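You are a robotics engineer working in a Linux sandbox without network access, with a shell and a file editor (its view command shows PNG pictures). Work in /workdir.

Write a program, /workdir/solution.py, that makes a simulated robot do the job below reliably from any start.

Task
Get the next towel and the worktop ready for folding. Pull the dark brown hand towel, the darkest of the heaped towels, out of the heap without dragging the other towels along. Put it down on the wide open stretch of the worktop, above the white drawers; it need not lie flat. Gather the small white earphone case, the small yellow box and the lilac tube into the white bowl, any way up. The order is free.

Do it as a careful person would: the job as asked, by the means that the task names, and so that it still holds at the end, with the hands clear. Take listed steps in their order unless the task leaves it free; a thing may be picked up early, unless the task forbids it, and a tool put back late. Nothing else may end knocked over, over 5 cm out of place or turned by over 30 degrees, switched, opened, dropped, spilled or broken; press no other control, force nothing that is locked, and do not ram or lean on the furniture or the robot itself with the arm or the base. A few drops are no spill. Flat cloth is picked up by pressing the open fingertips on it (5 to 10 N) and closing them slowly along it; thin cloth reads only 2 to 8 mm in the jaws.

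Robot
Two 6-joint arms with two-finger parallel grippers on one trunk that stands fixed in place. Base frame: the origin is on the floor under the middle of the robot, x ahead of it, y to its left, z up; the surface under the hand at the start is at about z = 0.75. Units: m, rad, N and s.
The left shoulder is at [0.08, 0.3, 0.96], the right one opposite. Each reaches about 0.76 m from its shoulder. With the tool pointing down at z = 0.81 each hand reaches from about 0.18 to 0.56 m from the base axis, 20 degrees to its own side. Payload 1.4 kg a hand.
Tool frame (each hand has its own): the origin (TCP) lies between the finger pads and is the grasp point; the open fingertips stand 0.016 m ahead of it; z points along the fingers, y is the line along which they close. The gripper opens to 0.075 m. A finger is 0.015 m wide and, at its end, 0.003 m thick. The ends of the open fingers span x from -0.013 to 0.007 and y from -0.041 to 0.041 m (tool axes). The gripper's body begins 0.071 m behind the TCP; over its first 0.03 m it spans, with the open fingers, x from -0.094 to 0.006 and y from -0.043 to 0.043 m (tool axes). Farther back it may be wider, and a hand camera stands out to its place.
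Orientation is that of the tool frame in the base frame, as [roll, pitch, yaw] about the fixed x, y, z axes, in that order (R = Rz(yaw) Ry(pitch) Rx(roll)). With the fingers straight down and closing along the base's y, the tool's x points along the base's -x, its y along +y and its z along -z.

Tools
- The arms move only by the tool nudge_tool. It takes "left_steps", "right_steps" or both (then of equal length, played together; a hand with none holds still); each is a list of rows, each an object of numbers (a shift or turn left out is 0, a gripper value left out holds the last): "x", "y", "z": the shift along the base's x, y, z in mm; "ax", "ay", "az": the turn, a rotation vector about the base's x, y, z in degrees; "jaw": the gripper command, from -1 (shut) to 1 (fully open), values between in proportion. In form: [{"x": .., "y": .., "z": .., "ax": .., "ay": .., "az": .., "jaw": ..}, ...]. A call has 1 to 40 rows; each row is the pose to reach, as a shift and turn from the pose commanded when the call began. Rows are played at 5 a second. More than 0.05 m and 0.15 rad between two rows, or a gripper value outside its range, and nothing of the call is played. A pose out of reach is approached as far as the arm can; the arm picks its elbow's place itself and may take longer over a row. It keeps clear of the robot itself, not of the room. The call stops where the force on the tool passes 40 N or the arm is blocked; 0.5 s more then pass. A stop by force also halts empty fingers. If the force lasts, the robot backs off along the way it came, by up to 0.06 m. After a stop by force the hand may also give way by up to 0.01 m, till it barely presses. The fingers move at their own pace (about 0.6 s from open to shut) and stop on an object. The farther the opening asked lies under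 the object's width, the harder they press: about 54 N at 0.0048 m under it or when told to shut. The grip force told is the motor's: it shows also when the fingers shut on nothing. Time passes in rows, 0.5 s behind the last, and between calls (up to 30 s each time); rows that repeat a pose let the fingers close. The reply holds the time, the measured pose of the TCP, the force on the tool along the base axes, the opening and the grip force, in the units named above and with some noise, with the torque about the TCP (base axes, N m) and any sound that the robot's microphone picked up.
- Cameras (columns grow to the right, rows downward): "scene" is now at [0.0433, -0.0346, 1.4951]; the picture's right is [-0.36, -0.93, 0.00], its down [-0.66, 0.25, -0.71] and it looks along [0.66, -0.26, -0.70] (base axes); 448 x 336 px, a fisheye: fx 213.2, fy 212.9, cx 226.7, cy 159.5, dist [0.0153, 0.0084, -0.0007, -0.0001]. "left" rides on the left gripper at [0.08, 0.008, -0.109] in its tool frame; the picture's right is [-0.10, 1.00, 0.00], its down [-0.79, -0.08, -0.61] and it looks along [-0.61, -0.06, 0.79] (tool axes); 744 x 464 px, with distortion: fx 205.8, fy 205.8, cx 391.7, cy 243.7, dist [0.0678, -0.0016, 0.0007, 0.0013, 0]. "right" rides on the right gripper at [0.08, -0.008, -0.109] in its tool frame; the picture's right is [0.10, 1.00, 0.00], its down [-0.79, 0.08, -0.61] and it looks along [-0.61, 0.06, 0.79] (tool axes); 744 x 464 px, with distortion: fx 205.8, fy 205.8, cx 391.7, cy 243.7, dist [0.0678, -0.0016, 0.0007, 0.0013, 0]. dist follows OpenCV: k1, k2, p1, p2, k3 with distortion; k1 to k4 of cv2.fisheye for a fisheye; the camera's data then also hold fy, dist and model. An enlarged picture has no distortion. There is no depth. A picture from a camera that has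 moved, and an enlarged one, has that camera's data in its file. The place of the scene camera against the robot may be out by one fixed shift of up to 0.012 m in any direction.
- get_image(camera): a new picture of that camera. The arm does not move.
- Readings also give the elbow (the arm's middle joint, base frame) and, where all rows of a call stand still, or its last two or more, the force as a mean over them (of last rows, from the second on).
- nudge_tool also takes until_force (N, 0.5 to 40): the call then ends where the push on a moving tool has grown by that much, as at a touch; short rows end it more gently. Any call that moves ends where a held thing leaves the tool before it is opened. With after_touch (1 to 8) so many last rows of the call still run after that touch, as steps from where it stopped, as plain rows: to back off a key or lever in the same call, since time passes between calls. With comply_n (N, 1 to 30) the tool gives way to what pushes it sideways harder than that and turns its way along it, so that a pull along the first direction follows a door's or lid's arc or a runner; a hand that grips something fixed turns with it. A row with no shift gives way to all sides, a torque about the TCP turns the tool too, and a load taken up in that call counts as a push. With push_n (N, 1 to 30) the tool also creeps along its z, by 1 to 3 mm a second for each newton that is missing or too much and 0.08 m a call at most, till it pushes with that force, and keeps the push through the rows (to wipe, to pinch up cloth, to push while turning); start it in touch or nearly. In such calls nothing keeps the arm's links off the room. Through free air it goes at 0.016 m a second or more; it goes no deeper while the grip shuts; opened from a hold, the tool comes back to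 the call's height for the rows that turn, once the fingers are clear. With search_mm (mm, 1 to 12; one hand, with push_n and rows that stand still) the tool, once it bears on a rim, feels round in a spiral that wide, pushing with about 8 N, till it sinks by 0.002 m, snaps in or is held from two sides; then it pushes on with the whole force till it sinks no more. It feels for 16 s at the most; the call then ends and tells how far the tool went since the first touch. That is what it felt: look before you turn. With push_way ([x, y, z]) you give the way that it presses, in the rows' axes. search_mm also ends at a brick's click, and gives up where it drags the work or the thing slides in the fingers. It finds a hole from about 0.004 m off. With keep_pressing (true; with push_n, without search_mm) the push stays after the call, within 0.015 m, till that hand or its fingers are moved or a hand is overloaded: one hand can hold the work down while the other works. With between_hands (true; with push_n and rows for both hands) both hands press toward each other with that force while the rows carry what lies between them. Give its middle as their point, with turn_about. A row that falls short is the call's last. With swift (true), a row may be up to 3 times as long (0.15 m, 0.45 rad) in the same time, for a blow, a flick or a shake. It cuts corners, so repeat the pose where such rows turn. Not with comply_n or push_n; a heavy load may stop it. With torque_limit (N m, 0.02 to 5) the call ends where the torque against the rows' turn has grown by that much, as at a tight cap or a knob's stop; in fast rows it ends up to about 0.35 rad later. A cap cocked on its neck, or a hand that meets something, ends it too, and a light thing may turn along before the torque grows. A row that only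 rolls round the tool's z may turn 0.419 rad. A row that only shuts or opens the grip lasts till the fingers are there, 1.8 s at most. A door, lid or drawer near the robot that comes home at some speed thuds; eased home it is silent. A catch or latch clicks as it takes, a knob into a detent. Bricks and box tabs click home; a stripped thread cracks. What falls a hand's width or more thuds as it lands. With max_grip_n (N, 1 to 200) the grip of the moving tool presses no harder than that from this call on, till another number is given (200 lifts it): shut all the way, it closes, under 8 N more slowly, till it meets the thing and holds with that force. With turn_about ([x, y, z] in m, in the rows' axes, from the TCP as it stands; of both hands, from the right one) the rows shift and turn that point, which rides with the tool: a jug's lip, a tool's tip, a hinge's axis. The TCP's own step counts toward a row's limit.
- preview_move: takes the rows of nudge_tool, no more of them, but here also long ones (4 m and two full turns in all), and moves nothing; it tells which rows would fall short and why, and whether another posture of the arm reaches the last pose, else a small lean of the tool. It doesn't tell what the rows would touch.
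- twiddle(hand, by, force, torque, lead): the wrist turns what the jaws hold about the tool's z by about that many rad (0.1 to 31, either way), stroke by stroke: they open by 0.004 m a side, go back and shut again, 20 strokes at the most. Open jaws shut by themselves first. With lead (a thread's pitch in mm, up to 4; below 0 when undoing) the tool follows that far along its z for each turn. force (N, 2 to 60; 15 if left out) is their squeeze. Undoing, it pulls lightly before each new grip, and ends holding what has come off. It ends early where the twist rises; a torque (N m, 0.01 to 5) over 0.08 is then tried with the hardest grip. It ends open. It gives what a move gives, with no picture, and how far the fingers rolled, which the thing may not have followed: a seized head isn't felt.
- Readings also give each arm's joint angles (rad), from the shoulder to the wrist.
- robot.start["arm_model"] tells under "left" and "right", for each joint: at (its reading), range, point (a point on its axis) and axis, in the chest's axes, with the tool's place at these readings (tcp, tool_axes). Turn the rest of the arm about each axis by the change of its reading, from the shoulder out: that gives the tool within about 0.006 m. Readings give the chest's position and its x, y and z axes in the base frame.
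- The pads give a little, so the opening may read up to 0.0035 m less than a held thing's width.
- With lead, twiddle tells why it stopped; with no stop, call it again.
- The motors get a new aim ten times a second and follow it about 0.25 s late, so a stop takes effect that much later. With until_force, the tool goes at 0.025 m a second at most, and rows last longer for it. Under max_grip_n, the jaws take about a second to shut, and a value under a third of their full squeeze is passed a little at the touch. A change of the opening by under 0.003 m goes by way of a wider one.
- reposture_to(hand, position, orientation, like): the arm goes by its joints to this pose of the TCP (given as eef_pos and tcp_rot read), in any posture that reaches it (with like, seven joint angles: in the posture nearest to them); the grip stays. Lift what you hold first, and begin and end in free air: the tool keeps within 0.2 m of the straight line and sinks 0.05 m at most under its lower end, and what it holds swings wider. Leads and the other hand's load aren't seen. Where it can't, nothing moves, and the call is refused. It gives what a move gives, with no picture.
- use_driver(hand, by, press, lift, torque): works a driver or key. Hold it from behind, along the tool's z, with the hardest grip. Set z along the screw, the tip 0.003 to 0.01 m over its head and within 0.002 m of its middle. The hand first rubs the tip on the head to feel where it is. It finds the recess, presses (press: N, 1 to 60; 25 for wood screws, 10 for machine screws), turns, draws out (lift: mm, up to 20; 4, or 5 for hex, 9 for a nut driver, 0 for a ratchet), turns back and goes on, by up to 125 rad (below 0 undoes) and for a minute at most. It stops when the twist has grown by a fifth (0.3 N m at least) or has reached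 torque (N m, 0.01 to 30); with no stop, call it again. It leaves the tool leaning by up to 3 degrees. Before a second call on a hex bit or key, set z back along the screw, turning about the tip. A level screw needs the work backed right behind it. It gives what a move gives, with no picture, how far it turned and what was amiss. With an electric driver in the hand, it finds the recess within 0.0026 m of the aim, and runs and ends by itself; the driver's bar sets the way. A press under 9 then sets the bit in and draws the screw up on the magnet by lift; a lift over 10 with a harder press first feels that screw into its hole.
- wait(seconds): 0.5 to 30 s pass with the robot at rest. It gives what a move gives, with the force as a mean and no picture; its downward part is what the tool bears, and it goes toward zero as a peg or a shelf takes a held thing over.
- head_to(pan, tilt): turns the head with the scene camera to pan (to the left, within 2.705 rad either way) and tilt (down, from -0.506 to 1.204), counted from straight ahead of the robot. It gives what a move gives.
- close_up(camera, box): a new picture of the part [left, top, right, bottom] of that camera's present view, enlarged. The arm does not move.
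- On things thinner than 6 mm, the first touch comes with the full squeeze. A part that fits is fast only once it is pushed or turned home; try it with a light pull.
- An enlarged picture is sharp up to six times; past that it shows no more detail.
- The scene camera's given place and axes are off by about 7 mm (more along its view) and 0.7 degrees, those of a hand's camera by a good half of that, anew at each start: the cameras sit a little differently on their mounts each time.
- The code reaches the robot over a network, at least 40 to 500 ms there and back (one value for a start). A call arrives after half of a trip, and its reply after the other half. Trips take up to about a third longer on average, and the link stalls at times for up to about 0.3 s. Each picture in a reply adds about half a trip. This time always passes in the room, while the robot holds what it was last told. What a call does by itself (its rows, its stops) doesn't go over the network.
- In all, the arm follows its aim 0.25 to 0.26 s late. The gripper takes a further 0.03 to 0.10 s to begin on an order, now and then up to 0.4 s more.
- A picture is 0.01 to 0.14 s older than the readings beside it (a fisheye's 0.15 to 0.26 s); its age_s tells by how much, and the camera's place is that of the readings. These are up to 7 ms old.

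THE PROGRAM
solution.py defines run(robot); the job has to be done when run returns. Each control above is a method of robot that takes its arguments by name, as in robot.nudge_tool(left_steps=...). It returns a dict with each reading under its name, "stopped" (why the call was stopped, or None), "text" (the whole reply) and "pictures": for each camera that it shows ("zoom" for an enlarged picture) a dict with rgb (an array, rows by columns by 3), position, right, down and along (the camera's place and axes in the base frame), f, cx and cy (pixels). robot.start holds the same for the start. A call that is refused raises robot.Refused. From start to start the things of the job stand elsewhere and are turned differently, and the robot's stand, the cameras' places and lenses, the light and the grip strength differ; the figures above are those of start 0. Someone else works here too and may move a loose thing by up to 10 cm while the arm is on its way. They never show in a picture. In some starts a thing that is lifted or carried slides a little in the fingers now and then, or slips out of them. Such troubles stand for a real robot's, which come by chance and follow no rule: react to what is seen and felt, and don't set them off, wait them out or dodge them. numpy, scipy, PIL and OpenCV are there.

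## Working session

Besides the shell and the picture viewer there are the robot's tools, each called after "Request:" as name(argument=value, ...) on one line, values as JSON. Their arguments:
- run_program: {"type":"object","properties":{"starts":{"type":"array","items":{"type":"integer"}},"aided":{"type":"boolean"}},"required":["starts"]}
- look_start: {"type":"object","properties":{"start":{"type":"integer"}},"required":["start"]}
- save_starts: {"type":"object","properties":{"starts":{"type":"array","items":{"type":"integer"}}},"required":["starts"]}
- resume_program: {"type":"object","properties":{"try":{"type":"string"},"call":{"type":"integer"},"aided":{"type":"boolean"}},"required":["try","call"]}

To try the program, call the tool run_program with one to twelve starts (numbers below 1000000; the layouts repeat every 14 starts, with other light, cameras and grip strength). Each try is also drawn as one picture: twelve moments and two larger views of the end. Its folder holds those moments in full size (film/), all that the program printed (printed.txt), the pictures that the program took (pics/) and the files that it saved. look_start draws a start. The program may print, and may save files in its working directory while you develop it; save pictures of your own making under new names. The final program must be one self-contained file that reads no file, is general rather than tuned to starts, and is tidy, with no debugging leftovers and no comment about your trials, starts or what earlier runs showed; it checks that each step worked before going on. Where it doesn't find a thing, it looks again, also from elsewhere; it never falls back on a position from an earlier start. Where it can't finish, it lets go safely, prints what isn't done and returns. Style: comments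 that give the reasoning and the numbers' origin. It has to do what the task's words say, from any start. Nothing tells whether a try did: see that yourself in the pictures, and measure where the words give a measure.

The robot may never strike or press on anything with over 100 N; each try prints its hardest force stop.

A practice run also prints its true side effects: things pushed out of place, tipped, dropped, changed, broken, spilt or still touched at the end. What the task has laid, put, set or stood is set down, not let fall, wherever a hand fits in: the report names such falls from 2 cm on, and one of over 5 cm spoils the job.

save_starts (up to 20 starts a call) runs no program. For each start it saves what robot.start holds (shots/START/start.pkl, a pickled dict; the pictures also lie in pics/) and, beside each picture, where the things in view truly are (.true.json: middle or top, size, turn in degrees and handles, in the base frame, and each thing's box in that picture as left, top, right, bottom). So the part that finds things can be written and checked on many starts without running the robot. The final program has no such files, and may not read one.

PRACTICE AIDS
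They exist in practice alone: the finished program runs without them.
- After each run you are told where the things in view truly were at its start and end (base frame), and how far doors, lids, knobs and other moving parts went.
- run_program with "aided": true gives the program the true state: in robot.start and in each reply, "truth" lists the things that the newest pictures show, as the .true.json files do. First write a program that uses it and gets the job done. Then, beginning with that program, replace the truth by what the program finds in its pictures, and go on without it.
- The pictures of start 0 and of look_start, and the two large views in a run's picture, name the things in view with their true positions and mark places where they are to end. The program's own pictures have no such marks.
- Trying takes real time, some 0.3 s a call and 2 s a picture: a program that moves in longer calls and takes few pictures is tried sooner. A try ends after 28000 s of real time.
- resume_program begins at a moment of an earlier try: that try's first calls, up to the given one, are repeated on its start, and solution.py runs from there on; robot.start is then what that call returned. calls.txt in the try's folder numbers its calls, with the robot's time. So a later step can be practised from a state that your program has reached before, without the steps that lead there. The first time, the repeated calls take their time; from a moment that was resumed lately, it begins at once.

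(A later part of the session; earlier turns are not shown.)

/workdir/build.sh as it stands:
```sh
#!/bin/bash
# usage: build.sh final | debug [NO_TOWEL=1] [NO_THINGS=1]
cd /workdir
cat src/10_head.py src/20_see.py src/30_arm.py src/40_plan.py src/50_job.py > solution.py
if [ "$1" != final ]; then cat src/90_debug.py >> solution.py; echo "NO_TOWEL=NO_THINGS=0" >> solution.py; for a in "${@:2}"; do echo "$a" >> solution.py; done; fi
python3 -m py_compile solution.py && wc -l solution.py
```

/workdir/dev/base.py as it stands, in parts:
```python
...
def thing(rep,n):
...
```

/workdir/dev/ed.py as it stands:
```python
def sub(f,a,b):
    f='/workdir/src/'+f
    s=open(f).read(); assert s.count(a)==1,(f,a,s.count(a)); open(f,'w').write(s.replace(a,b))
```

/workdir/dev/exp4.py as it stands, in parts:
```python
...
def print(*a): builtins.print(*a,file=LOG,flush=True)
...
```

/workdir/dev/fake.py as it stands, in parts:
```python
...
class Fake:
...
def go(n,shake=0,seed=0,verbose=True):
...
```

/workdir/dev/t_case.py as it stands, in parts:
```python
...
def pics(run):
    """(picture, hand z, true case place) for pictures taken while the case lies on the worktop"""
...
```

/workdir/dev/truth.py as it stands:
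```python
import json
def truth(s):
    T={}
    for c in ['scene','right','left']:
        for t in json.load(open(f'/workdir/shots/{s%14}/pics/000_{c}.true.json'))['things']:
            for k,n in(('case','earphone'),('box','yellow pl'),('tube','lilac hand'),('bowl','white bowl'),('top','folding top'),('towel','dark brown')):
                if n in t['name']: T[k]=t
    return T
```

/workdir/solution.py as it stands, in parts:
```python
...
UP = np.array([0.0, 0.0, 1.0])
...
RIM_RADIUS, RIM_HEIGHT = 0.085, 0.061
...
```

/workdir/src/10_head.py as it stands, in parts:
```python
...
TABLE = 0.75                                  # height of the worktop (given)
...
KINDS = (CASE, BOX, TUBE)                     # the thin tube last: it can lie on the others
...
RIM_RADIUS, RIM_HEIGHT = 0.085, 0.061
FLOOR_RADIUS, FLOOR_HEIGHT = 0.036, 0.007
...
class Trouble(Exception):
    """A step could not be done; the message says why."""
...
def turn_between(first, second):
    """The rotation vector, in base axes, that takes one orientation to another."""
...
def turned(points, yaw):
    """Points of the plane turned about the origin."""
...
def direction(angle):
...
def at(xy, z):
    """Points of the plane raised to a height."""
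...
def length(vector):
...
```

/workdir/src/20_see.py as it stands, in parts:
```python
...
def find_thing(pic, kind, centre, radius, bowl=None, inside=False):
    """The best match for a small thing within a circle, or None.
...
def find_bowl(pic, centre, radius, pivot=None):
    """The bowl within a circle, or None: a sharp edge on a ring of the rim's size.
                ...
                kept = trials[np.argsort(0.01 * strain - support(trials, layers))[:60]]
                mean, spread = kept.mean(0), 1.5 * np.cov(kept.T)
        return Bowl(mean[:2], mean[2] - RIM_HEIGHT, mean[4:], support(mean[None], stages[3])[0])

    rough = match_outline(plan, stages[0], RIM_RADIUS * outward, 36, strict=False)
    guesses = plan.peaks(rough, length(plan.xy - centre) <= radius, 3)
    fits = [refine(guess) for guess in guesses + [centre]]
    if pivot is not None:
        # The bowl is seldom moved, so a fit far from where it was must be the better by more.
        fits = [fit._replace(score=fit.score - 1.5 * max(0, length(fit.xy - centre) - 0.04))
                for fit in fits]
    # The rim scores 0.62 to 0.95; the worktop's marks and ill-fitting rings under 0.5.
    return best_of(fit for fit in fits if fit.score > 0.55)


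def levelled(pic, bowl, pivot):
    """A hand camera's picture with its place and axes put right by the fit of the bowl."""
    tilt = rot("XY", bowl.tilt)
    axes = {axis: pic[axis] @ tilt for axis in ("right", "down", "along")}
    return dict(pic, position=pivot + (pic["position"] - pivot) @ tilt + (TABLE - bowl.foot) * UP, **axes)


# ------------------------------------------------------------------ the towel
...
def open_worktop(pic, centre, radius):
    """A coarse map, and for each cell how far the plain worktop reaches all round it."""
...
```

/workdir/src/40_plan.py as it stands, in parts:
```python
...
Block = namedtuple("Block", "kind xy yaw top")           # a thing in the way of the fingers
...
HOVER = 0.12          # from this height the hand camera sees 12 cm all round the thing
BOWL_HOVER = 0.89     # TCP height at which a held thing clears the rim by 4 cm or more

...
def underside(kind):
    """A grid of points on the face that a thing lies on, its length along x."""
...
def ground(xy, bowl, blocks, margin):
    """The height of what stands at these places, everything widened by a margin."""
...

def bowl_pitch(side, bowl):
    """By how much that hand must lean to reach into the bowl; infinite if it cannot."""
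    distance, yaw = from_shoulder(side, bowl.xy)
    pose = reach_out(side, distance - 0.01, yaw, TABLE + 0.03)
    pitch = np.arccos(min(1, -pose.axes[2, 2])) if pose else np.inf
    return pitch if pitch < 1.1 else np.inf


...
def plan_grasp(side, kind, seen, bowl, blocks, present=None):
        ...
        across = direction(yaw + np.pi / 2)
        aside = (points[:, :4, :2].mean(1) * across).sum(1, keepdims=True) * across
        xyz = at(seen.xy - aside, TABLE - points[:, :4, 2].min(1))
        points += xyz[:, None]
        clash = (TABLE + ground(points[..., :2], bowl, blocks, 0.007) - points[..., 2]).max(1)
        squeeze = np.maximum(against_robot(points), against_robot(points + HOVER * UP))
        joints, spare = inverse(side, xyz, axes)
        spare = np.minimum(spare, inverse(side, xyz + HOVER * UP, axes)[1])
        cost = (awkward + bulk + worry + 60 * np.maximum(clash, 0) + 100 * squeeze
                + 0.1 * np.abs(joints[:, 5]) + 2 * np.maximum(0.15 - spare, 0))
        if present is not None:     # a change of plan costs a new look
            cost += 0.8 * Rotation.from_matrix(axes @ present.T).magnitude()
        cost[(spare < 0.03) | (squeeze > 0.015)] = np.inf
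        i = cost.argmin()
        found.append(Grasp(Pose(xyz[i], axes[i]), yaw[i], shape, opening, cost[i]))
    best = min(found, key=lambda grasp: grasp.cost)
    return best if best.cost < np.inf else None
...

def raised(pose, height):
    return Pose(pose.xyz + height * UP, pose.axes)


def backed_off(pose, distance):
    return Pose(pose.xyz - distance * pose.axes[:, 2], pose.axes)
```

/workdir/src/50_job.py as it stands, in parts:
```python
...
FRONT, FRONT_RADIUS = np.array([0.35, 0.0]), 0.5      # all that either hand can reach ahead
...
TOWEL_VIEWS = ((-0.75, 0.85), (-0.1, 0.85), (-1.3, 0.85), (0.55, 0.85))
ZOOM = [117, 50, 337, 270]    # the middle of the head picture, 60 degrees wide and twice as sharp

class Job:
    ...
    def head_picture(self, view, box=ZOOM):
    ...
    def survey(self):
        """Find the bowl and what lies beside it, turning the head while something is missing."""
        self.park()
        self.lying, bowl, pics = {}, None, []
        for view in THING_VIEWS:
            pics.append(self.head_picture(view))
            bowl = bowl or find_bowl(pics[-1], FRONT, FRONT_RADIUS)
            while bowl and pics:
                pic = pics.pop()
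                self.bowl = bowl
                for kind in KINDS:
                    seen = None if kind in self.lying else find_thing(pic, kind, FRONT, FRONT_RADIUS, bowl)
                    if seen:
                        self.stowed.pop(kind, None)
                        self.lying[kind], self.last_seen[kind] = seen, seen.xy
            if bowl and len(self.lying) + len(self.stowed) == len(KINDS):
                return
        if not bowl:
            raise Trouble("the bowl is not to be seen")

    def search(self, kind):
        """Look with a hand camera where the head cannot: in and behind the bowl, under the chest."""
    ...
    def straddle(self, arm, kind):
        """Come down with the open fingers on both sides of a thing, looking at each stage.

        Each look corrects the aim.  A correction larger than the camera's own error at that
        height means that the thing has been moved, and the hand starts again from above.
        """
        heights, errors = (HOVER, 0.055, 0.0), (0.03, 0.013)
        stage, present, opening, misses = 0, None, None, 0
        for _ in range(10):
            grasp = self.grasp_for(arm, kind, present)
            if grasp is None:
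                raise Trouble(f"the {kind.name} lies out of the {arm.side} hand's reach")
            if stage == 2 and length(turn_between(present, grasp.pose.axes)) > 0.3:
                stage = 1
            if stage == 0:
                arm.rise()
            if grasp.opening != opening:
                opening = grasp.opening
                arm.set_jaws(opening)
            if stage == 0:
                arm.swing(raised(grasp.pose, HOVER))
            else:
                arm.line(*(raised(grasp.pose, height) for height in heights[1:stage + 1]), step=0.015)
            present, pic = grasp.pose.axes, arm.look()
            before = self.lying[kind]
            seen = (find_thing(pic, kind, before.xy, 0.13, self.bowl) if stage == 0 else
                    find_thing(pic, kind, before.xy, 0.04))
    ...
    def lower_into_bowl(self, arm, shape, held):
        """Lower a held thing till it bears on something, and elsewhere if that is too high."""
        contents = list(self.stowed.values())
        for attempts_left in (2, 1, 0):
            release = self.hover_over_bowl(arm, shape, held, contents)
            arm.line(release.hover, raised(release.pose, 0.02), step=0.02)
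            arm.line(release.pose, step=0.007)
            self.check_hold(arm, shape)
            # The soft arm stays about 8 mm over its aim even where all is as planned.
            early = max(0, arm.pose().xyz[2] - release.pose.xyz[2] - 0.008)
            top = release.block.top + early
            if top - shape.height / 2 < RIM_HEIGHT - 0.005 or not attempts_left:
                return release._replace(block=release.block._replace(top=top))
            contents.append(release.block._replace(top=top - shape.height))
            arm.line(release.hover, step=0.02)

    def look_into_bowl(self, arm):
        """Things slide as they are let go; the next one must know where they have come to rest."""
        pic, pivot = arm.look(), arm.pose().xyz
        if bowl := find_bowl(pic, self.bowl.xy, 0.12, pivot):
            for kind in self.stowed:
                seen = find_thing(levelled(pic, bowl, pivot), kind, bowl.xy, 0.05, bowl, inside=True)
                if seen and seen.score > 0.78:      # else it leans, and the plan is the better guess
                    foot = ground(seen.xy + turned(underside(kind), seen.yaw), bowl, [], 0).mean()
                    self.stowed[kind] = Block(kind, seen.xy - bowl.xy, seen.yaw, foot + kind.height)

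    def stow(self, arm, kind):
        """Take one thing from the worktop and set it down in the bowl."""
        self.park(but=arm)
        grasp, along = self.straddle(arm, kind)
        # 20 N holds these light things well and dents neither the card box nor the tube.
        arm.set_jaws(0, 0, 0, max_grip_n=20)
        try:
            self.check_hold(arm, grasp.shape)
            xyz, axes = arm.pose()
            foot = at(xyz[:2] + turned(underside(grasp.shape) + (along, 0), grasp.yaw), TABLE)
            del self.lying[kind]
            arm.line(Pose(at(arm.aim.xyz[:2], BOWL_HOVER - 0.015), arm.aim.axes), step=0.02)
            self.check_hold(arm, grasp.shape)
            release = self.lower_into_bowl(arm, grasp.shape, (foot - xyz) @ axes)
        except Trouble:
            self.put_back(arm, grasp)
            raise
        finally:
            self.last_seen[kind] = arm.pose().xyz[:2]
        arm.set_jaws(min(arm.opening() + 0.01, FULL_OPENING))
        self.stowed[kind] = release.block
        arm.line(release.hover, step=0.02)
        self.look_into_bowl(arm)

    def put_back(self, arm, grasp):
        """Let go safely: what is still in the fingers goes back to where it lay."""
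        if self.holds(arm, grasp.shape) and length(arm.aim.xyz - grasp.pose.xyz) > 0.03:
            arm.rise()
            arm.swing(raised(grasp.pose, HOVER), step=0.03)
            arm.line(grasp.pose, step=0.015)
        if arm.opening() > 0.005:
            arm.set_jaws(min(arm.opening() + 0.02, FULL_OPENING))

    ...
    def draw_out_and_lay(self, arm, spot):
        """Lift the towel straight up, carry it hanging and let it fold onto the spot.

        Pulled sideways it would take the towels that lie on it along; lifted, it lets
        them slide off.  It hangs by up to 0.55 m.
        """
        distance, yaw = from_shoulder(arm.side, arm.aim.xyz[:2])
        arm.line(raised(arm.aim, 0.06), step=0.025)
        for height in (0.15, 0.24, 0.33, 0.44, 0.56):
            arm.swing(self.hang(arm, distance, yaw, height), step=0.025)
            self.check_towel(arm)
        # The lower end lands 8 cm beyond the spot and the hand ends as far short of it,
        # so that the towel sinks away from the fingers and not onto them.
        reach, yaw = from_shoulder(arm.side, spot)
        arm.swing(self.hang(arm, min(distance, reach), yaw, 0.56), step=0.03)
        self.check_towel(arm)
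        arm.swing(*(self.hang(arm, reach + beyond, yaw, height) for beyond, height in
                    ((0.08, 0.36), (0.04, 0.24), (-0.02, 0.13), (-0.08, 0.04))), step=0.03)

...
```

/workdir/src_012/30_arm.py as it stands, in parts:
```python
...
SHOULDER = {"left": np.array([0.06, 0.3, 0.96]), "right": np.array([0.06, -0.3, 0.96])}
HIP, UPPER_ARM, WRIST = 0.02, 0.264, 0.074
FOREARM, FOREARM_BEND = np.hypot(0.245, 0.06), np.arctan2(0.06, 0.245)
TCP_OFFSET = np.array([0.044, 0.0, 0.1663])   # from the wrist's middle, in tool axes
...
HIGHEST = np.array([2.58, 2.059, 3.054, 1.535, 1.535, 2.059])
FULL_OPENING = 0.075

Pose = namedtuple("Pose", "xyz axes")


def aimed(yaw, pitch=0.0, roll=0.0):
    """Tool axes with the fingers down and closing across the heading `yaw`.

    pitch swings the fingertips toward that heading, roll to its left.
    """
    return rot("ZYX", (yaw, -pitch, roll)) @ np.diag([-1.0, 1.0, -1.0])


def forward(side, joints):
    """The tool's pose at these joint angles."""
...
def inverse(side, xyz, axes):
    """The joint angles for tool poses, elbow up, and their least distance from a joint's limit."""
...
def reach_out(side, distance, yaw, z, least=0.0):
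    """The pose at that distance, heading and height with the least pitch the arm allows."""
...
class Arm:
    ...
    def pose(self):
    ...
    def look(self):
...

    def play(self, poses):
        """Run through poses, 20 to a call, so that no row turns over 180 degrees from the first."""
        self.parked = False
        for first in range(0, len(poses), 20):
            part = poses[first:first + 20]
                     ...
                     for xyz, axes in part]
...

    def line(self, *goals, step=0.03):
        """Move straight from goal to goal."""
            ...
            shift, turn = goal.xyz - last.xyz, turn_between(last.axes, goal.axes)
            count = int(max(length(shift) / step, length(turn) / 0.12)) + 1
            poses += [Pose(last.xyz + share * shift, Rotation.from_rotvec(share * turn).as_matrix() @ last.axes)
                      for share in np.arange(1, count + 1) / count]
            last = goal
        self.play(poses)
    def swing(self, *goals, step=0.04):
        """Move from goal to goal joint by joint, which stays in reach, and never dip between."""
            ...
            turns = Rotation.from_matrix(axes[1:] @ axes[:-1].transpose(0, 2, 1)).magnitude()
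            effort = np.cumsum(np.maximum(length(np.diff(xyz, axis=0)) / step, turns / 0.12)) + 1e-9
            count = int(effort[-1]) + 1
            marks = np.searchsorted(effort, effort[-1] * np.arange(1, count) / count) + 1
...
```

```bash
cd /workdir && python3 - <<'EOF'
import sys; sys.path.insert(0,'dev')
from ed import sub
sub('40_plan.py','''

def raised(pose, height):
    return Pose(pose.xyz + height * UP, pose.axes)


def backed_off(pose, distance):
    return Pose(pose.xyz - distance * pose.axes[:, 2], pose.axes)
''','')
sub('30_arm.py','''def aimed(yaw,''','''def raised(pose, height):
    return Pose(pose.xyz + height * UP, pose.axes)


def backed_off(pose, distance):
    return Pose(pose.xyz - distance * pose.axes[:, 2], pose.axes)


def landing(pose):
    """The last 3 cm down to a pose, 5 mm to a row: at 25 mm a second a touch is no knock."""
    return [raised(pose, height) for height in np.linspace(0.03, 0, 7)]


def aimed(yaw,''')
sub('50_job.py','''            if stage == 0:
                arm.swing(raised(grasp.pose, HOVER))
            else:
                arm.line(*(raised(grasp.pose, height) for height in heights[1:stage + 1]), step=0.015)
''','''            if stage == 0:
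                arm.swing(raised(grasp.pose, HOVER))
            else:
                arm.line(raised(grasp.pose, CLOSE), *landing(grasp.pose) * (stage == 2), step=0.015)
''')
sub('50_job.py','''        heights, errors = (HOVER, 0.055, 0.0), (0.03, 0.013)
''','''        errors = (0.03, 0.013)
''')
sub('40_plan.py','''BOWL_HOVER = 0.89 ''','''CLOSE = 0.055         # the lowest look with the fingertips still well over the things
BOWL_HOVER = 0.89 ''')
sub('50_job.py','''            arm.line(release.hover, raised(release.pose, 0.02), step=0.02)
            arm.line(release.pose, step=0.007)
''','''            arm.line(release.hover, *landing(release.pose), step=0.02)
''')
sub('50_job.py','''            arm.line(grasp.pose, step=0.015)
''','''            arm.line(*landing(grasp.pose), step=0.015)
''')
EOF
./build.sh final; awk 'length>100' solution.py | wc -l; awk 'length>110' solution.py | wc -l; which pyflakes flake8 black pycodestyle ruff
python3 - <<'EOF'
import re,glob,numpy as np
for d in sorted(glob.glob('/workdir/runs/014_*')):
    L=[l for l in open(d+'/log.txt') if re.search(r'find_thing pic tube \[.*?\] 0.050',l)]
    print(d[-2:],[l.split('->')[-1].strip()[-7:] for l in L],end='; ')
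EOF
```

```text
1195 solution.py
20
5
55 [' 0.944)']; 56 [' 0.956)']; 57 [' 0.845)']; 58 [' 0.890)']; 59 [' 0.916)']; 61 [' 0.735)']; 62 [' 0.941)']; 63 [' 0.953)']; 64 [' 0.919)']; 65 [' 0.758)']; 66 [' 0.938)']; 68 [' 0.771)']; which: no pyflakes in (/usr/local/sbin:/usr/local/bin:/usr/sbin:/usr/bin:/sbin:/bin)
which: no flake8 in (/usr/local/sbin:/usr/local/bin:/usr/sbin:/usr/bin:/sbin:/bin)
which: no black in (/usr/local/sbin:/usr/local/bin:/usr/sbin:/usr/bin:/sbin:/bin)
which: no pycodestyle in (/usr/local/sbin:/usr/local/bin:/usr/sbin:/usr/bin:/sbin:/bin)
which: no ruff in (/usr/local/sbin:/usr/local/bin:/usr/sbin:/usr/bin:/sbin:/bin)
```

```bash
cd /workdir && python3 - <<'EOF'
import sys; sys.path.insert(0,'dev')
from ed import sub
sub('50_job.py','''            else:
                arm.line(raised(grasp.pose, CLOSE), *landing(grasp.pose) * (stage == 2), step=0.015)
''','''            elif stage == 1:
                arm.line(raised(grasp.pose, CLOSE), step=0.015)
            else:
                arm.line(raised(grasp.pose, CLOSE), *landing(grasp.pose), step=0.015)
''')
old=open('src/50_job.py').read()
a=old.index('    def look_into_bowl'); b=old.index('    def stow(')
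new='''    def look_into_bowl(self, arm, latest):
        """See that the latest thing has stayed in, and where things have slid to, for the next."""
        pic, pivot = arm.look(), arm.pose().xyz
        bowl = find_bowl(pic, self.bowl.xy, 0.12, pivot)
        if bowl is None:
            return                                  # the head's last survey will tell
        pic = levelled(pic, bowl, pivot)
        for kind in list(self.stowed):
            seen = find_thing(pic, kind, bowl.xy, 0.05, bowl, inside=True)
            # A poorer match than this means that it leans; then the plan is the better guess.
            if seen and seen.score > 0.78:
                foot = ground(seen.xy + turned(underside(kind), seen.yaw), bowl, [], 0).mean()
                self.stowed[kind] = Block(kind, seen.xy - bowl.xy, seen.yaw, foot + kind.height)
            elif kind is latest and not seen and find_thing(pic, kind, bowl.xy, 0.2, bowl):
                del self.stowed[kind]
                raise Trouble("it lies beside the bowl")

'''
open('src/50_job.py','w').write(old[:a]+new+old[b:])
sub('50_job.py','self.look_into_bowl(arm)','self.look_into_bowl(arm, kind)')
sub('20_see.py','''        # The bowl is seldom moved, so a fit far from where it was must be the better by more.''',
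'''        # A ring far from where the bowl was last seen must fit the better by more.''')
EOF
./build.sh final; awk 'length>100 {print FILENAME": "FNR": "$0}' src/[1-5]*.py
```

```text
1204 solution.py
src/20_see.py: 291:     return dict(pic, position=pivot + (pic["position"] - pivot) @ tilt + (TABLE - bowl.foot) * UP, **axes)
src/30_arm.py: 46:     return Pose(SHOULDER[side] + at(direction(swing) * out[..., None], high) + axes @ TCP_OFFSET, axes)
src/30_arm.py: 61:     lift = np.arctan2(out, high) - np.arctan2(FOREARM * np.sin(bend), UPPER_ARM + FOREARM * np.cos(bend))
src/30_arm.py: 113:             steps = [np.r_[1000 * (xyz - self.aim.xyz), np.degrees(turn_between(self.aim.axes, axes))]
src/30_arm.py: 137:             poses += [Pose(last.xyz + share * shift, Rotation.from_rotvec(share * turn).as_matrix() @ last.axes)
src/30_arm.py: 146:             xyz, axes = forward(self.side, np.linspace(*(inverse(self.side, *end)[0] for end in (last, goal)), 400))
src/30_arm.py: 158:         """In free air: take what the hand is off into the aim, so that the next move makes up for it.
src/40_plan.py: 121:     middle = bowl.xy + direction(yaw) * along[:, None] + direction(yaw + np.pi / 2) * across[:, None]
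src/50_job.py: 44:                     seen = None if kind in self.lying else find_thing(pic, kind, FRONT, FRONT_RADIUS, bowl)
src/50_job.py: 54:         """Look with a hand camera where the head cannot: in and behind the bowl, under the chest."""
src/50_job.py: 70:                     self.stowed[kind] = Block(kind, seen.xy - self.bowl.xy, seen.yaw, FLOOR_HEIGHT + kind.height)
src/50_job.py: 291:         """The middle of the open stretch, or the nearest roomy place to it that the hand reaches."""
src/50_job.py: 292:         plan, room = open_worktop(self.head_picture((-0.3, 0.9), box=None), np.array([0.5, 0.0]), 0.9)
src/50_job.py: 293:         room = np.minimum(room, np.maximum(length(plan.xy - self.bowl.xy) - RIM_RADIUS, 0)) if self.bowl else room
src/50_job.py: 304:         """Fingers across the towel's edge, the outer one 15 mm lower: that is the folds' thickness."""
src/50_job.py: 310:         turns = np.array([np.sin(outward), -np.cos(outward), 0]) * np.arange(0.2, 1.0, 0.05)[:, None]
src/50_job.py: 312:         able = np.minimum(inverse(side, xyz, axes)[1], inverse(side, xyz + 0.06 * UP, axes)[1]) > 0.04
src/50_job.py: 364:         poses = (reach_out(arm.side, out, yaw, TABLE + height, 0.25) for out in np.arange(distance, 0.1, -0.01))
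```

```bash
cd /workdir && python3 - <<'EOF'
import sys; sys.path.insert(0,'dev')
from ed import sub
sub('20_see.py','''    axes = {axis: pic[axis] @ tilt for axis in ("right", "down", "along")}
    return dict(pic, position=pivot + (pic["position"] - pivot) @ tilt + (TABLE - bowl.foot) * UP, **axes)
''','''    axes = {axis: pic[axis] @ tilt for axis in ("right", "down", "along")}
    position = pivot + (pic["position"] - pivot) @ tilt + (TABLE - bowl.foot) * UP
    return dict(pic, position=position, **axes)
''')
sub('30_arm.py','''    return Pose(SHOULDER[side] + at(direction(swing) * out[..., None], high) + axes @ TCP_OFFSET, axes)
''','''    wrist = at(direction(swing) * out[..., None], high)
    return Pose(SHOULDER[side] + wrist + axes @ TCP_OFFSET, axes)
''')
sub('30_arm.py','''    lift = np.arctan2(out, high) - np.arctan2(FOREARM * np.sin(bend), UPPER_ARM + FOREARM * np.cos(bend))
''','''    lift = (np.arctan2(out, high)
            - np.arctan2(FOREARM * np.sin(bend), UPPER_ARM + FOREARM * np.cos(bend)))
''')
sub('30_arm.py','''    def play(self, poses):''','''    def row_to(self, pose):
        shift = 1000 * (pose.xyz - self.aim.xyz)
        turn = np.degrees(turn_between(self.aim.axes, pose.axes))
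        return dict(zip(("x", "y", "z", "ax", "ay", "az"), shift.tolist() + turn.tolist()))

    def play(self, poses):''')
sub('30_arm.py','''            steps = [np.r_[1000 * (xyz - self.aim.xyz), np.degrees(turn_between(self.aim.axes, axes))]
                     for xyz, axes in part]
            rows = [dict(zip(("x", "y", "z", "ax", "ay", "az"), step.tolist())) for step in steps]
''','''            rows = [self.row_to(pose) for pose in part]
''')
sub('30_arm.py','''            count = int(max(length(shift) / step, length(turn) / 0.12)) + 1
            poses += [Pose(last.xyz + share * shift, Rotation.from_rotvec(share * turn).as_matrix() @ last.axes)
                      for share in np.arange(1, count + 1) / count]
''','''            count = int(max(length(shift) / step, length(turn) / ROW_TURN)) + 1
            for share in np.arange(1, count + 1) / count:
                axes = Rotation.from_rotvec(share * turn).as_matrix() @ last.axes
                poses.append(Pose(last.xyz + share * shift, axes))
''')
sub('30_arm.py','''            xyz, axes = forward(self.side, np.linspace(*(inverse(self.side, *end)[0] for end in (last, goal)), 400))
''','''            ends = [inverse(self.side, *end)[0] for end in (last, goal)]
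            xyz, axes = forward(self.side, np.linspace(*ends, 400))
''')
sub('30_arm.py','''            effort = np.cumsum(np.maximum(length(np.diff(xyz, axis=0)) / step, turns / 0.12)) + 1e-9
''','''            shifts = length(np.diff(xyz, axis=0))
            effort = np.cumsum(np.maximum(shifts / step, turns / ROW_TURN)) + 1e-9      # in rows
''')
sub('30_arm.py','''FULL_OPENING = 0.075
''','''FULL_OPENING = 0.075
ROW_TURN = 0.12                               # a fifth under the 0.15 rad allowed to a row
''')
sub('30_arm.py','''        """In free air: take what the hand is off into the aim, so that the next move makes up for it.
''','''        """In free air: count from where the hand is, so that the next move makes up for its sag.
''')
sub('40_plan.py','''    middle = bowl.xy + direction(yaw) * along[:, None] + direction(yaw + np.pi / 2) * across[:, None]
''','''    middle = (bowl.xy + direction(yaw) * along[:, None]
              + direction(yaw + np.pi / 2) * across[:, None])
''')
sub('50_job.py','''                pic = pics.pop()
                self.bowl = bowl
                for kind in KINDS:
                    seen = None if kind in self.lying else find_thing(pic, kind, FRONT, FRONT_RADIUS, bowl)
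                    if seen:
''','''                pic = pics.pop()
                self.bowl = bowl
                for kind in [kind for kind in KINDS if kind not in self.lying]:
                    if seen := find_thing(pic, kind, FRONT, FRONT_RADIUS, bowl):
''')
sub('50_job.py','''"""Look with a hand camera where the head cannot: in and behind the bowl, under the chest."""''',
'''"""Look with a hand camera where the head cannot: in and round the bowl, under the chest."""''')
sub('50_job.py','''                    self.stowed[kind] = Block(kind, seen.xy - self.bowl.xy, seen.yaw, FLOOR_HEIGHT + kind.height)
''','''                    self.stowed[kind] = resting_in(self.bowl, kind, seen)
''')
sub('50_job.py','''                foot = ground(seen.xy + turned(underside(kind), seen.yaw), bowl, [], 0).mean()
                self.stowed[kind] = Block(kind, seen.xy - bowl.xy, seen.yaw, foot + kind.height)
''','''                self.stowed[kind] = resting_in(bowl, kind, seen)
''')
sub('40_plan.py','''def bowl_pitch(''','''def resting_in(bowl, kind, seen):
    """The Block for a thing seen on the bowl's floor, its place counted from the bowl's middle."""
    foot = ground(seen.xy + turned(underside(kind), seen.yaw), bowl, [], 0).mean()
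    return Block(kind, seen.xy - bowl.xy, seen.yaw, foot + kind.height)


def bowl_pitch(''')
sub('50_job.py','''        """The middle of the open stretch, or the nearest roomy place to it that the hand reaches."""
        plan, room = open_worktop(self.head_picture((-0.3, 0.9), box=None), np.array([0.5, 0.0]), 0.9)
        room = np.minimum(room, np.maximum(length(plan.xy - self.bowl.xy) - RIM_RADIUS, 0)) if self.bowl else room
''','''        """The middle of the open stretch, or the nearest roomy place that the hand reaches."""
        pic = self.head_picture(WORKTOP_VIEW, box=None)
        plan, room = open_worktop(pic, np.array([0.5, 0.0]), 0.9)
        if self.bowl:           # white on light grey, it may not show as an obstacle
            room = np.minimum(room, np.maximum(length(plan.xy - self.bowl.xy) - RIM_RADIUS, 0))
''')
sub('50_job.py','''ZOOM = [''','''WORKTOP_VIEW = (-0.3, 0.9)
ZOOM = [''')
sub('50_job.py','''"""Fingers across the towel's edge, the outer one 15 mm lower: that is the folds' thickness."""''',
'''"""Fingers across the towel's edge, the outer one lower by the folds' 15 mm."""''')
sub('50_job.py','''        turns = np.array([np.sin(outward), -np.cos(outward), 0]) * np.arange(0.2, 1.0, 0.05)[:, None]
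        axes = Rotation.from_rotvec(turns).as_matrix() @ aimed(yaw, 0, roll)
        able = np.minimum(inverse(side, xyz, axes)[1], inverse(side, xyz + 0.06 * UP, axes)[1]) > 0.04
''','''        # The hand leans outward as little as the arm allows, but enough to keep off the heap.
        leans = np.outer(np.arange(0.2, 1.0, 0.05), at(direction(outward - np.pi / 2), 0))
        axes = Rotation.from_rotvec(leans).as_matrix() @ aimed(yaw, 0, roll)
        able = np.minimum(*(inverse(side, xyz + high * UP, axes)[1] for high in (0, 0.06))) > 0.04
''')
sub('50_job.py','''        poses = (reach_out(arm.side, out, yaw, TABLE + height, 0.25) for out in np.arange(distance, 0.1, -0.01))
''','''        poses = (reach_out(arm.side, out, yaw, TABLE + height, least=0.25)
                 for out in np.arange(distance, 0.1, -0.01))
''')
EOF
./build.sh final; awk 'length>100 {print FILENAME": "FNR": "$0}' src/[1-5]*.py; python3 dev/fake.py 0 3 4 12 2>&1 | cut -c1-200; sed -n '/^def plan_release/,$p' src/40_plan.py
```

```text
1224 solution.py
Done.
0 106 53 case r z0.767 l20 r0 o17 > l44 [ 10. -20.] t-30 z0.779 |  box r z0.767 l20 r0 o17 > l44 [ 0. 25.] t-15 z0.787 | tube r z0.767 l20 r0 o17 > l40 [-20. -15.] t-30 z0.797
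Done.
3 106 53 case l z0.767 l10 r0 o17 > l8 [  0. -20.] t30 z0.774 |  box r z0.767 l20 r0 o17 > l32 [-0. 25.] t-15 z0.782 | tube r z0.767 l20 r0 o17 > l24 [-30.  -5.] t0 z0.800
Done.
4 105 52 case l z0.766 l0 r0 o17 > l0 [ 0. 15.] t45 z0.771 |  box l z0.766 l0 r0 o17 > l0 [  0. -25.] t45 z0.777 | tube l z0.767 l10 r0 o17 > l12 [ -0. -10.] t-30 z0.800
Done.
12 116 54 case l z0.770 l6 r-6 o17 > l4 [10. 20.] t30 z0.777 |  box l z0.766 l0 r0 o17 > l4 [-10. -20.] t30 z0.779 | tube r z0.767 l20 r-0 o17 > l40 [-10.  20.] t-15 z0.799
def plan_release(side, kind, held, bowl, blocks, present=None):
    """Where in the bowl a held thing comes to rest with the least fall, or None.

    `held` is its underside in tool axes.  Each pose is lowered till the thing or the hand
    meets the bowl or its contents; the gap then left under the thing is the fall.
    """
    # What lies in the bowl may be 3 mm from where it was seen.
    blocks = [block._replace(kind=block.kind._replace(length=block.kind.length + 0.006,
                                                      width=block.kind.width + 0.006))
              for block in blocks]
    _, outward = from_shoulder(side, bowl.xy)
    turn, pitch, along, across = np.array(list(product(
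        np.radians(range(-60, 61, 15)), np.radians(range(0, 61, 4)),
        (-0.03, -0.02, -0.01, 0, 0.01), np.arange(-0.045, 0.046, 0.005)))).T
    yaw = outward + turn
    axes = aimed(yaw, pitch)
    thing = held @ axes.transpose(0, 2, 1)
    hand = hand_points(kind.width + 0.008) @ axes.transpose(0, 2, 1)
    middle = (bowl.xy + direction(yaw) * along[:, None]
              + direction(yaw + np.pi / 2) * across[:, None])
    xy = middle - thing[..., :2].mean(1)
    under = ground(xy[:, None] + thing[..., :2], bowl, blocks, 0) - thing[..., 2]
    tips = ground(xy[:, None] + hand[:, :8, :2], bowl, blocks, 0) - hand[:, :8, 2]
    rest = ground(xy[:, None] + hand[:, 8:, :2], bowl, blocks, 0.01) - hand[:, 8:, 2] + 0.005
    high = np.max([under.max(1), tips.max(1), rest.max(1)], axis=0)
    fall = high - under.mean(1)
    bottom = high + thing[..., 2].mean(1)
    cost = (fall + 0.3 * bottom + 0.012 * pitch + 0.004 * np.abs(turn)
            + 0.6 * np.maximum(np.hypot(along, across) - 0.025, 0)
            + 2 * np.maximum(bottom + kind.height - (RIM_HEIGHT - 0.009), 0)
            + 0.3 * np.ptp(thing[..., 2], axis=1))
    if not blocks:
        # The first thing leaves half of the floor to the second, and points away from the
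        # robot's middle, so that either hand can lay the second alongside it.
        cost += 0.6 * np.abs(np.abs(across) - 0.02) + 0.025 * np.abs(yaw - heading(bowl.xy))
    elif len(blocks) == 1:      # alongside, it matters least where along its length it is held
        cost += 0.012 * np.abs(half_turn(yaw - blocks[0].yaw))
    if present is not None:
        cost += 0.03 * Rotation.from_matrix(axes @ present.T).magnitude()
    # 3 mm too low, so that the thing is sure to bear on something; that is about 1 N.
    xyz = at(xy, bowl.foot + high - 0.003)
    # The way in slants a little, as the arm reaches less far higher up.
    hover = at(xy - 0.025 * direction(yaw), BOWL_HOVER + bowl.foot - TABLE)
    spare = np.minimum(inverse(side, xyz, axes)[1], inverse(side, hover, axes)[1])
    cost += 0.05 * np.maximum(0.2 - spare, 0)
    cost[spare < 0.03] = np.inf
    i = cost.argmin()
    if cost[i] == np.inf:
        return None
    block = Block(kind, middle[i] - bowl.xy, yaw[i], bottom[i] - fall[i] / 2 + kind.height)
    return Release(Pose(hover[i], axes[i]), Pose(xyz[i], axes[i]), block)
```

```bash
cd /workdir && python3 - <<'EOF'
import sys; sys.path.insert(0,'dev')
from ed import sub
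sub('50_job.py','''        # The hand leans outward as little as the arm allows, but enough to keep off the heap.
''','''        # The fingers point outward by 0.2 rad, which keeps the hand's body on the near side
        # of the heap, or by as much more as the reach needs.
''')
sub('40_plan.py','''    cost = (fall + 0.3 * bottom + 0.012 * pitch + 0.004 * np.abs(turn)
            + 0.6 * np.maximum(np.hypot(along, across) - 0.025, 0)
            + 2 * np.maximum(bottom + kind.height - (RIM_HEIGHT - 0.009), 0)
            + 0.3 * np.ptp(thing[..., 2], axis=1))
''','''    # Costs are weighed as metres of fall: low, level, near the middle and well under the
    # rim is best, and then a hand that need not lean or turn.
    cost = (fall + 0.3 * bottom + 0.3 * np.ptp(thing[..., 2], axis=1)
            + 0.6 * np.maximum(np.hypot(along, across) - 0.025, 0)
            + 2 * np.maximum(bottom + kind.height - (RIM_HEIGHT - 0.009), 0)
            + 0.012 * pitch + 0.004 * np.abs(turn))
''')
sub('40_plan.py','''        cost = (awkward + bulk''','''        # A finger 1 cm into a neighbour costs more than any lean; a joint near its limit a little.
        cost = (awkward + bulk''')
sub('40_plan.py','''# A finger 1 cm into a neighbour costs more than any lean; a joint near its limit a little.''','''# Costs are weighed as radians of lean; touching a neighbour or the robot costs most.''')
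sub('50_job.py','''        errors = (0.03, 0.013)
''','''        errors = (0.03, 0.013)      # of the aim before the look from HOVER and from CLOSE
''')
sub('50_job.py','''        them slide off.  It hangs by up to 0.55 m.
''','''        them slide off.  Held by a corner it hangs by up to 0.52 m, hence the height.
''')
EOF
./build.sh final; awk 'length>100 {print FILENAME": "FNR": "$0}' src/[1-5]*.py; grep -n "start\b\|trial\|run \|debug\|open(" solution.py; python3 - <<'EOF'
import ast,re
src=open('/workdir/solution.py').read(); t=ast.parse(src)
names=[n.name for n in ast.walk(t) if isinstance(n,(ast.FunctionDef,ast.ClassDef))]+[x.id for n in t.body if isinstance(n,ast.Assign) for tg in n.targets for x in ast.walk(tg) if isinstance(x,ast.Name)]
print('used once:',[n for n in names if len(re.findall(r'\b'+n+r'\b',src))<2])
EOF
python3 dev/fake.py shake 28 2>&1 | grep -v "^Done\| case [lr] " | sort | uniq -c | head; cp solution.py dev/final_v1.py
```

```text
1228 solution.py
338:    def support(trials, layers):
339:        points = at(trials[:, None, :2] + trials[:, None, 3:4] * outward, trials[:, None, 2])
340:        about = trials[:, None, :3] if pivot is None else pivot
341:        points = about + (points - about) @ rot("XY", trials[:, 4:].T).transpose(0, 2, 1)
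353:                trials = chance.multivariate_normal(mean, spread + np.diag(doubt / 40) ** 2, 2000)
354:                strain = (((trials - first) / doubt)[:, 2:] ** 2).sum(1)
355:                kept = trials[np.argsort(0.01 * strain - support(trials, layers))[:60]]
454:# Link lengths and joint ranges are those of robot.start["arm_model"].
539:        self.robot, self.side, self.readings = robot, side, robot.start
584:                self.readings = self.robot.wait(seconds=1)      # emptied jaws run shut
used once: []
      2 Not done: the lilac tube is not in the bowl
      8 lilac tube: the lilac tube is not to be seen
      2 lilac tube: the lilac tube is not under the hand
```

```bash
cd /workdir && python3 - <<'EOF' 2>&1 | tail -8
import sys,io,contextlib,numpy as np
sys.path[:0]=['/workdir','/workdir/dev']
import fake,itertools
for seed in range(28):
    b=io.StringIO()
    with contextlib.redirect_stdout(b): fake.go(seed%14,.07,seed)
    if 'Not done' in b.getvalue():
        f=fake.Fake(seed%14,.07,seed); P=[v[0] for v in f.things.values()]
        print(seed,[round(float(np.linalg.norm(a-b)),3) for a,b in itertools.combinations(P,2)]); print(b.getvalue()[:200])
EOF
```

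```text
lilac tube: the lilac tube is not to be seen
lilac tube: the 
23 [0.179, 0.014, 0.175]
lilac tube: the lilac tube is not under the hand
lilac tube: the lilac tube is not to be seen
lilac tube: the lilac tube is not to be seen
lilac tube: the lilac tube is not to be seen
lilac tube: the 
```

```bash
cd /workdir && sed -i 's/\btrials\b/draws/g' src/20_see.py && ./build.sh final && cp solution.py dev/final_v1.py
```

```text
1228 solution.py
```

Request:
run_program(starts=[1001,1002,1003,1004,1005,1006,1007,1008,1009,1010,1011,1012])

```text
start 1001: the program ran to its end; ended at 160 s after 135 calls; force stops 0; side effects: none; picture: runs/015_start1001/film.png
truly, at the start (base frame, m): dark brown hand towel middle [0.345, -0.77, 0.763], its own corners [[0.309, -0.922, 0.753], [0.178, -0.651, 0.754], [0.178, -0.721, 0.754], [0.276, -0.925, 0.759]], 27% lying open; folding top top [0.608, -0.311, 0.75], turned -135.0 degrees; white earphone case middle [0.344, -0.177, 0.763], turned -49.0 degrees; white bowl middle [0.53, 0.065, 0.781], turned -146.0 degrees; yellow plaster box middle [0.388, -0.05, 0.763], turned 98.0 degrees; lilac hand cream tube middle [0.47, -0.182, 0.758], turned -49.0 degrees; top white drawer unit drawer middle [0.388, -0.275, 0.639], slid to 0.0 (shut 0.0, open 0.475)
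truly, at the end (base frame, m): dark brown hand towel middle [0.636, -0.343, 0.786], its own corners [[0.688, -0.282, 0.753], [0.577, -0.282, 0.753], [0.59, -0.494, 0.755], [0.714, -0.316, 0.754]], 18% lying open; white earphone case middle [0.528, 0.05, 0.77], turned 12.0 degrees; white bowl middle [0.53, 0.064, 0.781], turned -147.0 degrees; yellow plaster box middle [0.533, 0.089, 0.775], turned 113.0 degrees; lilac hand cream tube middle [0.516, 0.035, 0.792], turned -48.0 degrees; black brush case middle [-0.143, -0.649, 0.788], turned -135.0 degrees; slate grey hand towel middle [0.215, -0.725, 0.804], its own corners [[0.366, -0.782, 0.816], [0.086, -0.576, 0.734], [0.015, -0.705, 0.819], [0.238, -0.939, 0.753]], 26% lying open; clear box lid middle [-0.201, -0.701, 0.833], turned to -0.0 degrees (shut 0.0, open 100.0); dark mauve bath towel middle [0.188, -0.789, 0.782], its own corners [[0.45, -0.772, 0.754], [-0.036, -0.792, 0.753], [-0.022, -0.699, 0.808], [0.415, -0.713, 0.824]], 12% lying open; grey make-up box middle [-0.188, -0.694, 0.786], turned -135.0 degrees; clear storage box middle [-0.2, -0.702, 0.79], turned -135.0 degrees; mauve grey bath towel middle [0.16, -0.883, 0.815], its own corners [[0.412, -0.827, 0.754], [-0.059, -0.743, 0.811], [-0.076, -0.826, 0.814], [0.414, -0.844, 0.83]], 13% lying open; face towel carton middle [-0.241, -0.752, 0.789], turned -135.0 degrees
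truly, parts that move: top white drawer unit drawer slides from 0 (shut) to 475 (open) mm: 0 at the start, 0 to 0 on the way, 0 at the end; clear box lid turns from 0 (shut) to 100 (open) degrees: -0 at the start, -0 to -0 on the way, -0 at the end; second white drawer unit drawer slides from 0 (shut) to 475 (open) mm: -0 at the start, -0 to -0 on the way, -0 at the end; third white drawer unit drawer slides from 0 (shut) to 475 (open) mm: 0 at the start, 0 to 0 on the way, 0 at the end; trolley castor turns from 0 (shut) to 360 (open) degrees: 0 at the start, 0 to 0 on the way, 0 at the end; trolley wheel turns from 0 (shut) to 360 (open) degrees: 0 at the start, 0 to 0 on the way, 0 at the end; right white cupboard door turns from 0 (shut) to 108 (open) degrees: 0 at the start, 0 to 0 on the way, 0 at the end; left arm of the rose gold glasses turns from 0 (shut) to 90 (open) degrees: 0.5 at the start, 0.5 to 0.8 on the way, 0.8 at the end
Done.

start 1002: the program ran to its end; ended at 186 s after 128 calls; force stops 0; side effects: none; picture: runs/015_start1002/film.png
truly, at the start (base frame, m): dark brown hand towel middle [0.309, -0.735, 0.763], its own corners [[0.274, -0.887, 0.753], [0.143, -0.615, 0.754], [0.143, -0.685, 0.754], [0.241, -0.89, 0.759]], 27% lying open; folding top top [0.573, -0.276, 0.75], turned -135.0 degrees; white earphone case middle [0.3, -0.171, 0.763], turned 60.0 degrees; white bowl middle [0.481, 0.03, 0.781], turned 47.0 degrees; yellow plaster box middle [0.374, -0.064, 0.763], turned -139.0 degrees; lilac hand cream tube middle [0.391, -0.184, 0.758], turned -147.0 degrees; top white drawer unit drawer middle [0.353, -0.24, 0.639], slid to 0.0 (shut 0.0, open 0.475); slate grey hand towel middle [0.172,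 -0.699, 0.816], its own corners [[0.312, -0.777, 0.837], [0.051, -0.541, 0.735], [-0.019, -0.669, 0.819], [0.194, -0.922, 0.753]], 26% lying open
truly, at the end (base frame, m): dark brown hand towel middle [0.609, -0.377, 0.784], its own corners [[0.673, -0.449, 0.754], [0.596, -0.251, 0.754], [0.596, -0.359, 0.753], [0.715, -0.459, 0.754]], 20% lying open; folding top top [0.573, -0.276, 0.75], turned -135.0 degrees; white earphone case middle [0.481, 0.013, 0.77], turned 7.0 degrees; white bowl middle [0.48, 0.03, 0.781], turned 47.0 degrees; yellow plaster box middle [0.479, 0.045, 0.77], turned -88.0 degrees; lilac hand cream tube middle [0.453, 0.014, 0.792], turned -54.0 degrees; slate grey hand towel middle [0.179, -0.69, 0.804], its own corners [[0.328, -0.75, 0.817], [0.05, -0.541, 0.734], [-0.02, -0.669, 0.819], [0.202, -0.904, 0.753]], 26% lying open; dark mauve bath towel middle [0.152, -0.754, 0.783], its own corners [[0.413, -0.73, 0.754], [-0.071, -0.757, 0.753], [-0.057, -0.663, 0.808], [0.376, -0.679, 0.829]], 12% lying open; black brush case middle [-0.178, -0.614, 0.788], turned -135.0 degrees; mauve grey bath towel middle [0.125, -0.848, 0.815], its own corners [[0.376, -0.791, 0.754], [-0.094, -0.707, 0.811], [-0.111, -0.791, 0.814], [0.379, -0.811, 0.829]], 13% lying open; clear box lid middle [-0.237, -0.666, 0.833], turned to -0.0 degrees (shut 0.0, open 100.0); grey make-up box middle [-0.223, -0.659, 0.786], turned -135.0 degrees; clear storage box middle [-0.235, -0.667, 0.79], turned -135.0 degrees; face towel carton middle [-0.276, -0.716, 0.789], turned -135.0 degrees; black lipstick middle [0.028, -0.97, 0.825], turned -35.0 degrees; black hair clip middle [-0.187, -0.873, 0.758], turned -151.0 degrees
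truly, parts that move: top white drawer unit drawer slides from 0 (shut) to 475 (open) mm: 0 at the start, 0 to 0 on the way, 0 at the end; clear box lid turns from 0 (shut) to 100 (open) degrees: -0 at the start, -0 to -0 on the way, -0 at the end; second white drawer unit drawer slides from 0 (shut) to 475 (open) mm: -0 at the start, -0 to -0 on the way, -0 at the end; third white drawer unit drawer slides from 0 (shut) to 475 (open) mm: 0 at the start, 0 to 0 on the way, 0 at the end; trolley castor turns from 0 (shut) to 360 (open) degrees: 0 at the start, 0 to 0 on the way, 0 at the end; trolley wheel turns from 0 (shut) to 360 (open) degrees: 0 at the start, 0 to 0 on the way, 0 at the end; right white cupboard door turns from 0 (shut) to 108 (open) degrees: 0 at the start, 0 to 0 on the way, 0 at the end; left arm of the silver glasses turns from 0 (shut) to 90 (open) degrees: 0.5 at the start, 0.5 to 0.9 on the way, 0.9 at the end
Done.

start 1003: the program ran to its end; ended at 114 s after 92 calls; force stops 0; side effects: none; picture: runs/015_start1003/film.png
truly, at the start (base frame, m): dark brown hand towel middle [0.309, -0.735, 0.763], its own corners [[0.274, -0.887, 0.753], [0.143, -0.615, 0.754], [0.143, -0.685, 0.754], [0.241, -0.89, 0.759]], 27% lying open; folding top top [0.573, -0.276, 0.75], turned -135.0 degrees; white earphone case middle [0.249, -0.222, 0.763], turned -42.0 degrees; white bowl middle [0.511, 0.037, 0.781], turned -175.0 degrees; yellow plaster box middle [0.361, -0.047, 0.763], turned -117.0 degrees; lilac hand cream tube middle [0.306, -0.156, 0.758], turned 167.0 degrees; top white drawer unit drawer middle [0.353, -0.24, 0.639], slid to 0.0 (shut 0.0, open 0.475); slate grey hand towel middle [0.172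, -0.699, 0.816], its own corners [[0.312, -0.777, 0.837], [0.051, -0.541, 0.735], [-0.019, -0.669, 0.819], [0.194, -0.922, 0.753]], 26% lying open
truly, at the end (base frame, m): dark brown hand towel middle [0.309, -0.735, 0.763], its own corners [[0.274, -0.887, 0.753], [0.143, -0.615, 0.754], [0.143, -0.685, 0.754], [0.241, -0.89, 0.759]], 27% lying open; folding top top [0.573, -0.276, 0.75], turned -135.0 degrees; white earphone case middle [0.181, -0.164, 0.763], turned -44.0 degrees; white bowl middle [0.511, 0.037, 0.781], turned -175.0 degrees; yellow plaster box middle [0.361, -0.047, 0.763], turned -117.0 degrees; lilac hand cream tube middle [0.306, -0.156, 0.758], turned 167.0 degrees; top white drawer unit drawer middle [0.353, -0.24, 0.639], slid to 0.0 (shut 0.0, open 0.475); slate grey hand towel middle [0.172, -0.699, 0.816], its own corners [[0.312, -0.777, 0.837], [0.051, -0.541, 0.735], [-0.019, -0.669, 0.819], [0.194, -0.922, 0.753]], 26% lying open; dark mauve bath towel middle [0.141, -0.769, 0.792], its own corners [[0.357, -0.809, 0.778], [-0.071, -0.757, 0.753], [-0.057, -0.663, 0.808], [0.364, -0.705, 0.849]], 11% lying open; black brush case middle [-0.178, -0.614, 0.788], turned -135.0 degrees; mauve grey bath towel middle [0.117, -0.852, 0.827], its own corners [[0.372, -0.84, 0.808], [-0.093, -0.706, 0.81], [-0.115, -0.788, 0.808], [0.361, -0.806, 0.881]], 13% lying open; clear box lid middle [-0.237, -0.666, 0.833], turned to -0.0 degrees (shut 0.0, open 100.0); grey make-up box middle [-0.223, -0.659, 0.786], turned -135.0 degrees; second white drawer unit drawer middle [0.353, -0.24, 0.509], slid to -0.0 (shut 0.0, open 0.475); clear storage box middle [-0.235, -0.667, 0.79], turned -135.0 degrees; face towel carton middle [-0.276,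 -0.716, 0.789], turned -135.0 degrees
truly, parts that move: top white drawer unit drawer slides from 0 (shut) to 475 (open) mm: 0 at the start, 0 to 0 on the way, 0 at the end; clear box lid turns from 0 (shut) to 100 (open) degrees: -0 at the start, -0 to -0 on the way, -0 at the end; second white drawer unit drawer slides from 0 (shut) to 475 (open) mm: -0 at the start, -0 to -0 on the way, -0 at the end
white earphone case: the right arm fell short
white earphone case: the left arm fell short
white earphone case: the left arm fell short
Given up: the left arm fell short
brown towel: the left arm fell short
brown towel: the left arm fell short
brown towel: the left arm fell short
brown towel: the left arm fell short
Given up: the left arm fell short
Not done: the white earphone case is not in the bowl; the yellow box is not in the bowl; the lilac tube is not in the bowl; the brown towel is not on the open worktop

start 1004: the program ran to its end; ended at 167 s after 118 calls; force stops 0; side effects: none; picture: runs/015_start1004/film.png
truly, at the start (base frame, m): dark brown hand towel middle [0.309, -0.806, 0.763], its own corners [[0.274, -0.958, 0.753], [0.143, -0.686, 0.754], [0.143, -0.756, 0.754], [0.241, -0.961, 0.759]], 27% lying open; folding top top [0.573, -0.346, 0.75], turned -135.0 degrees; white earphone case middle [0.267, -0.209, 0.763], turned -157.0 degrees; white bowl middle [0.547, -0.043, 0.781], turned 47.0 degrees; yellow plaster box middle [0.391, -0.151, 0.763], turned 38.0 degrees; lilac hand cream tube middle [0.457, -0.22, 0.758], turned 23.0 degrees; top white drawer unit drawer middle [0.353, -0.31, 0.639], slid to 0.0 (shut 0.0, open 0.475)
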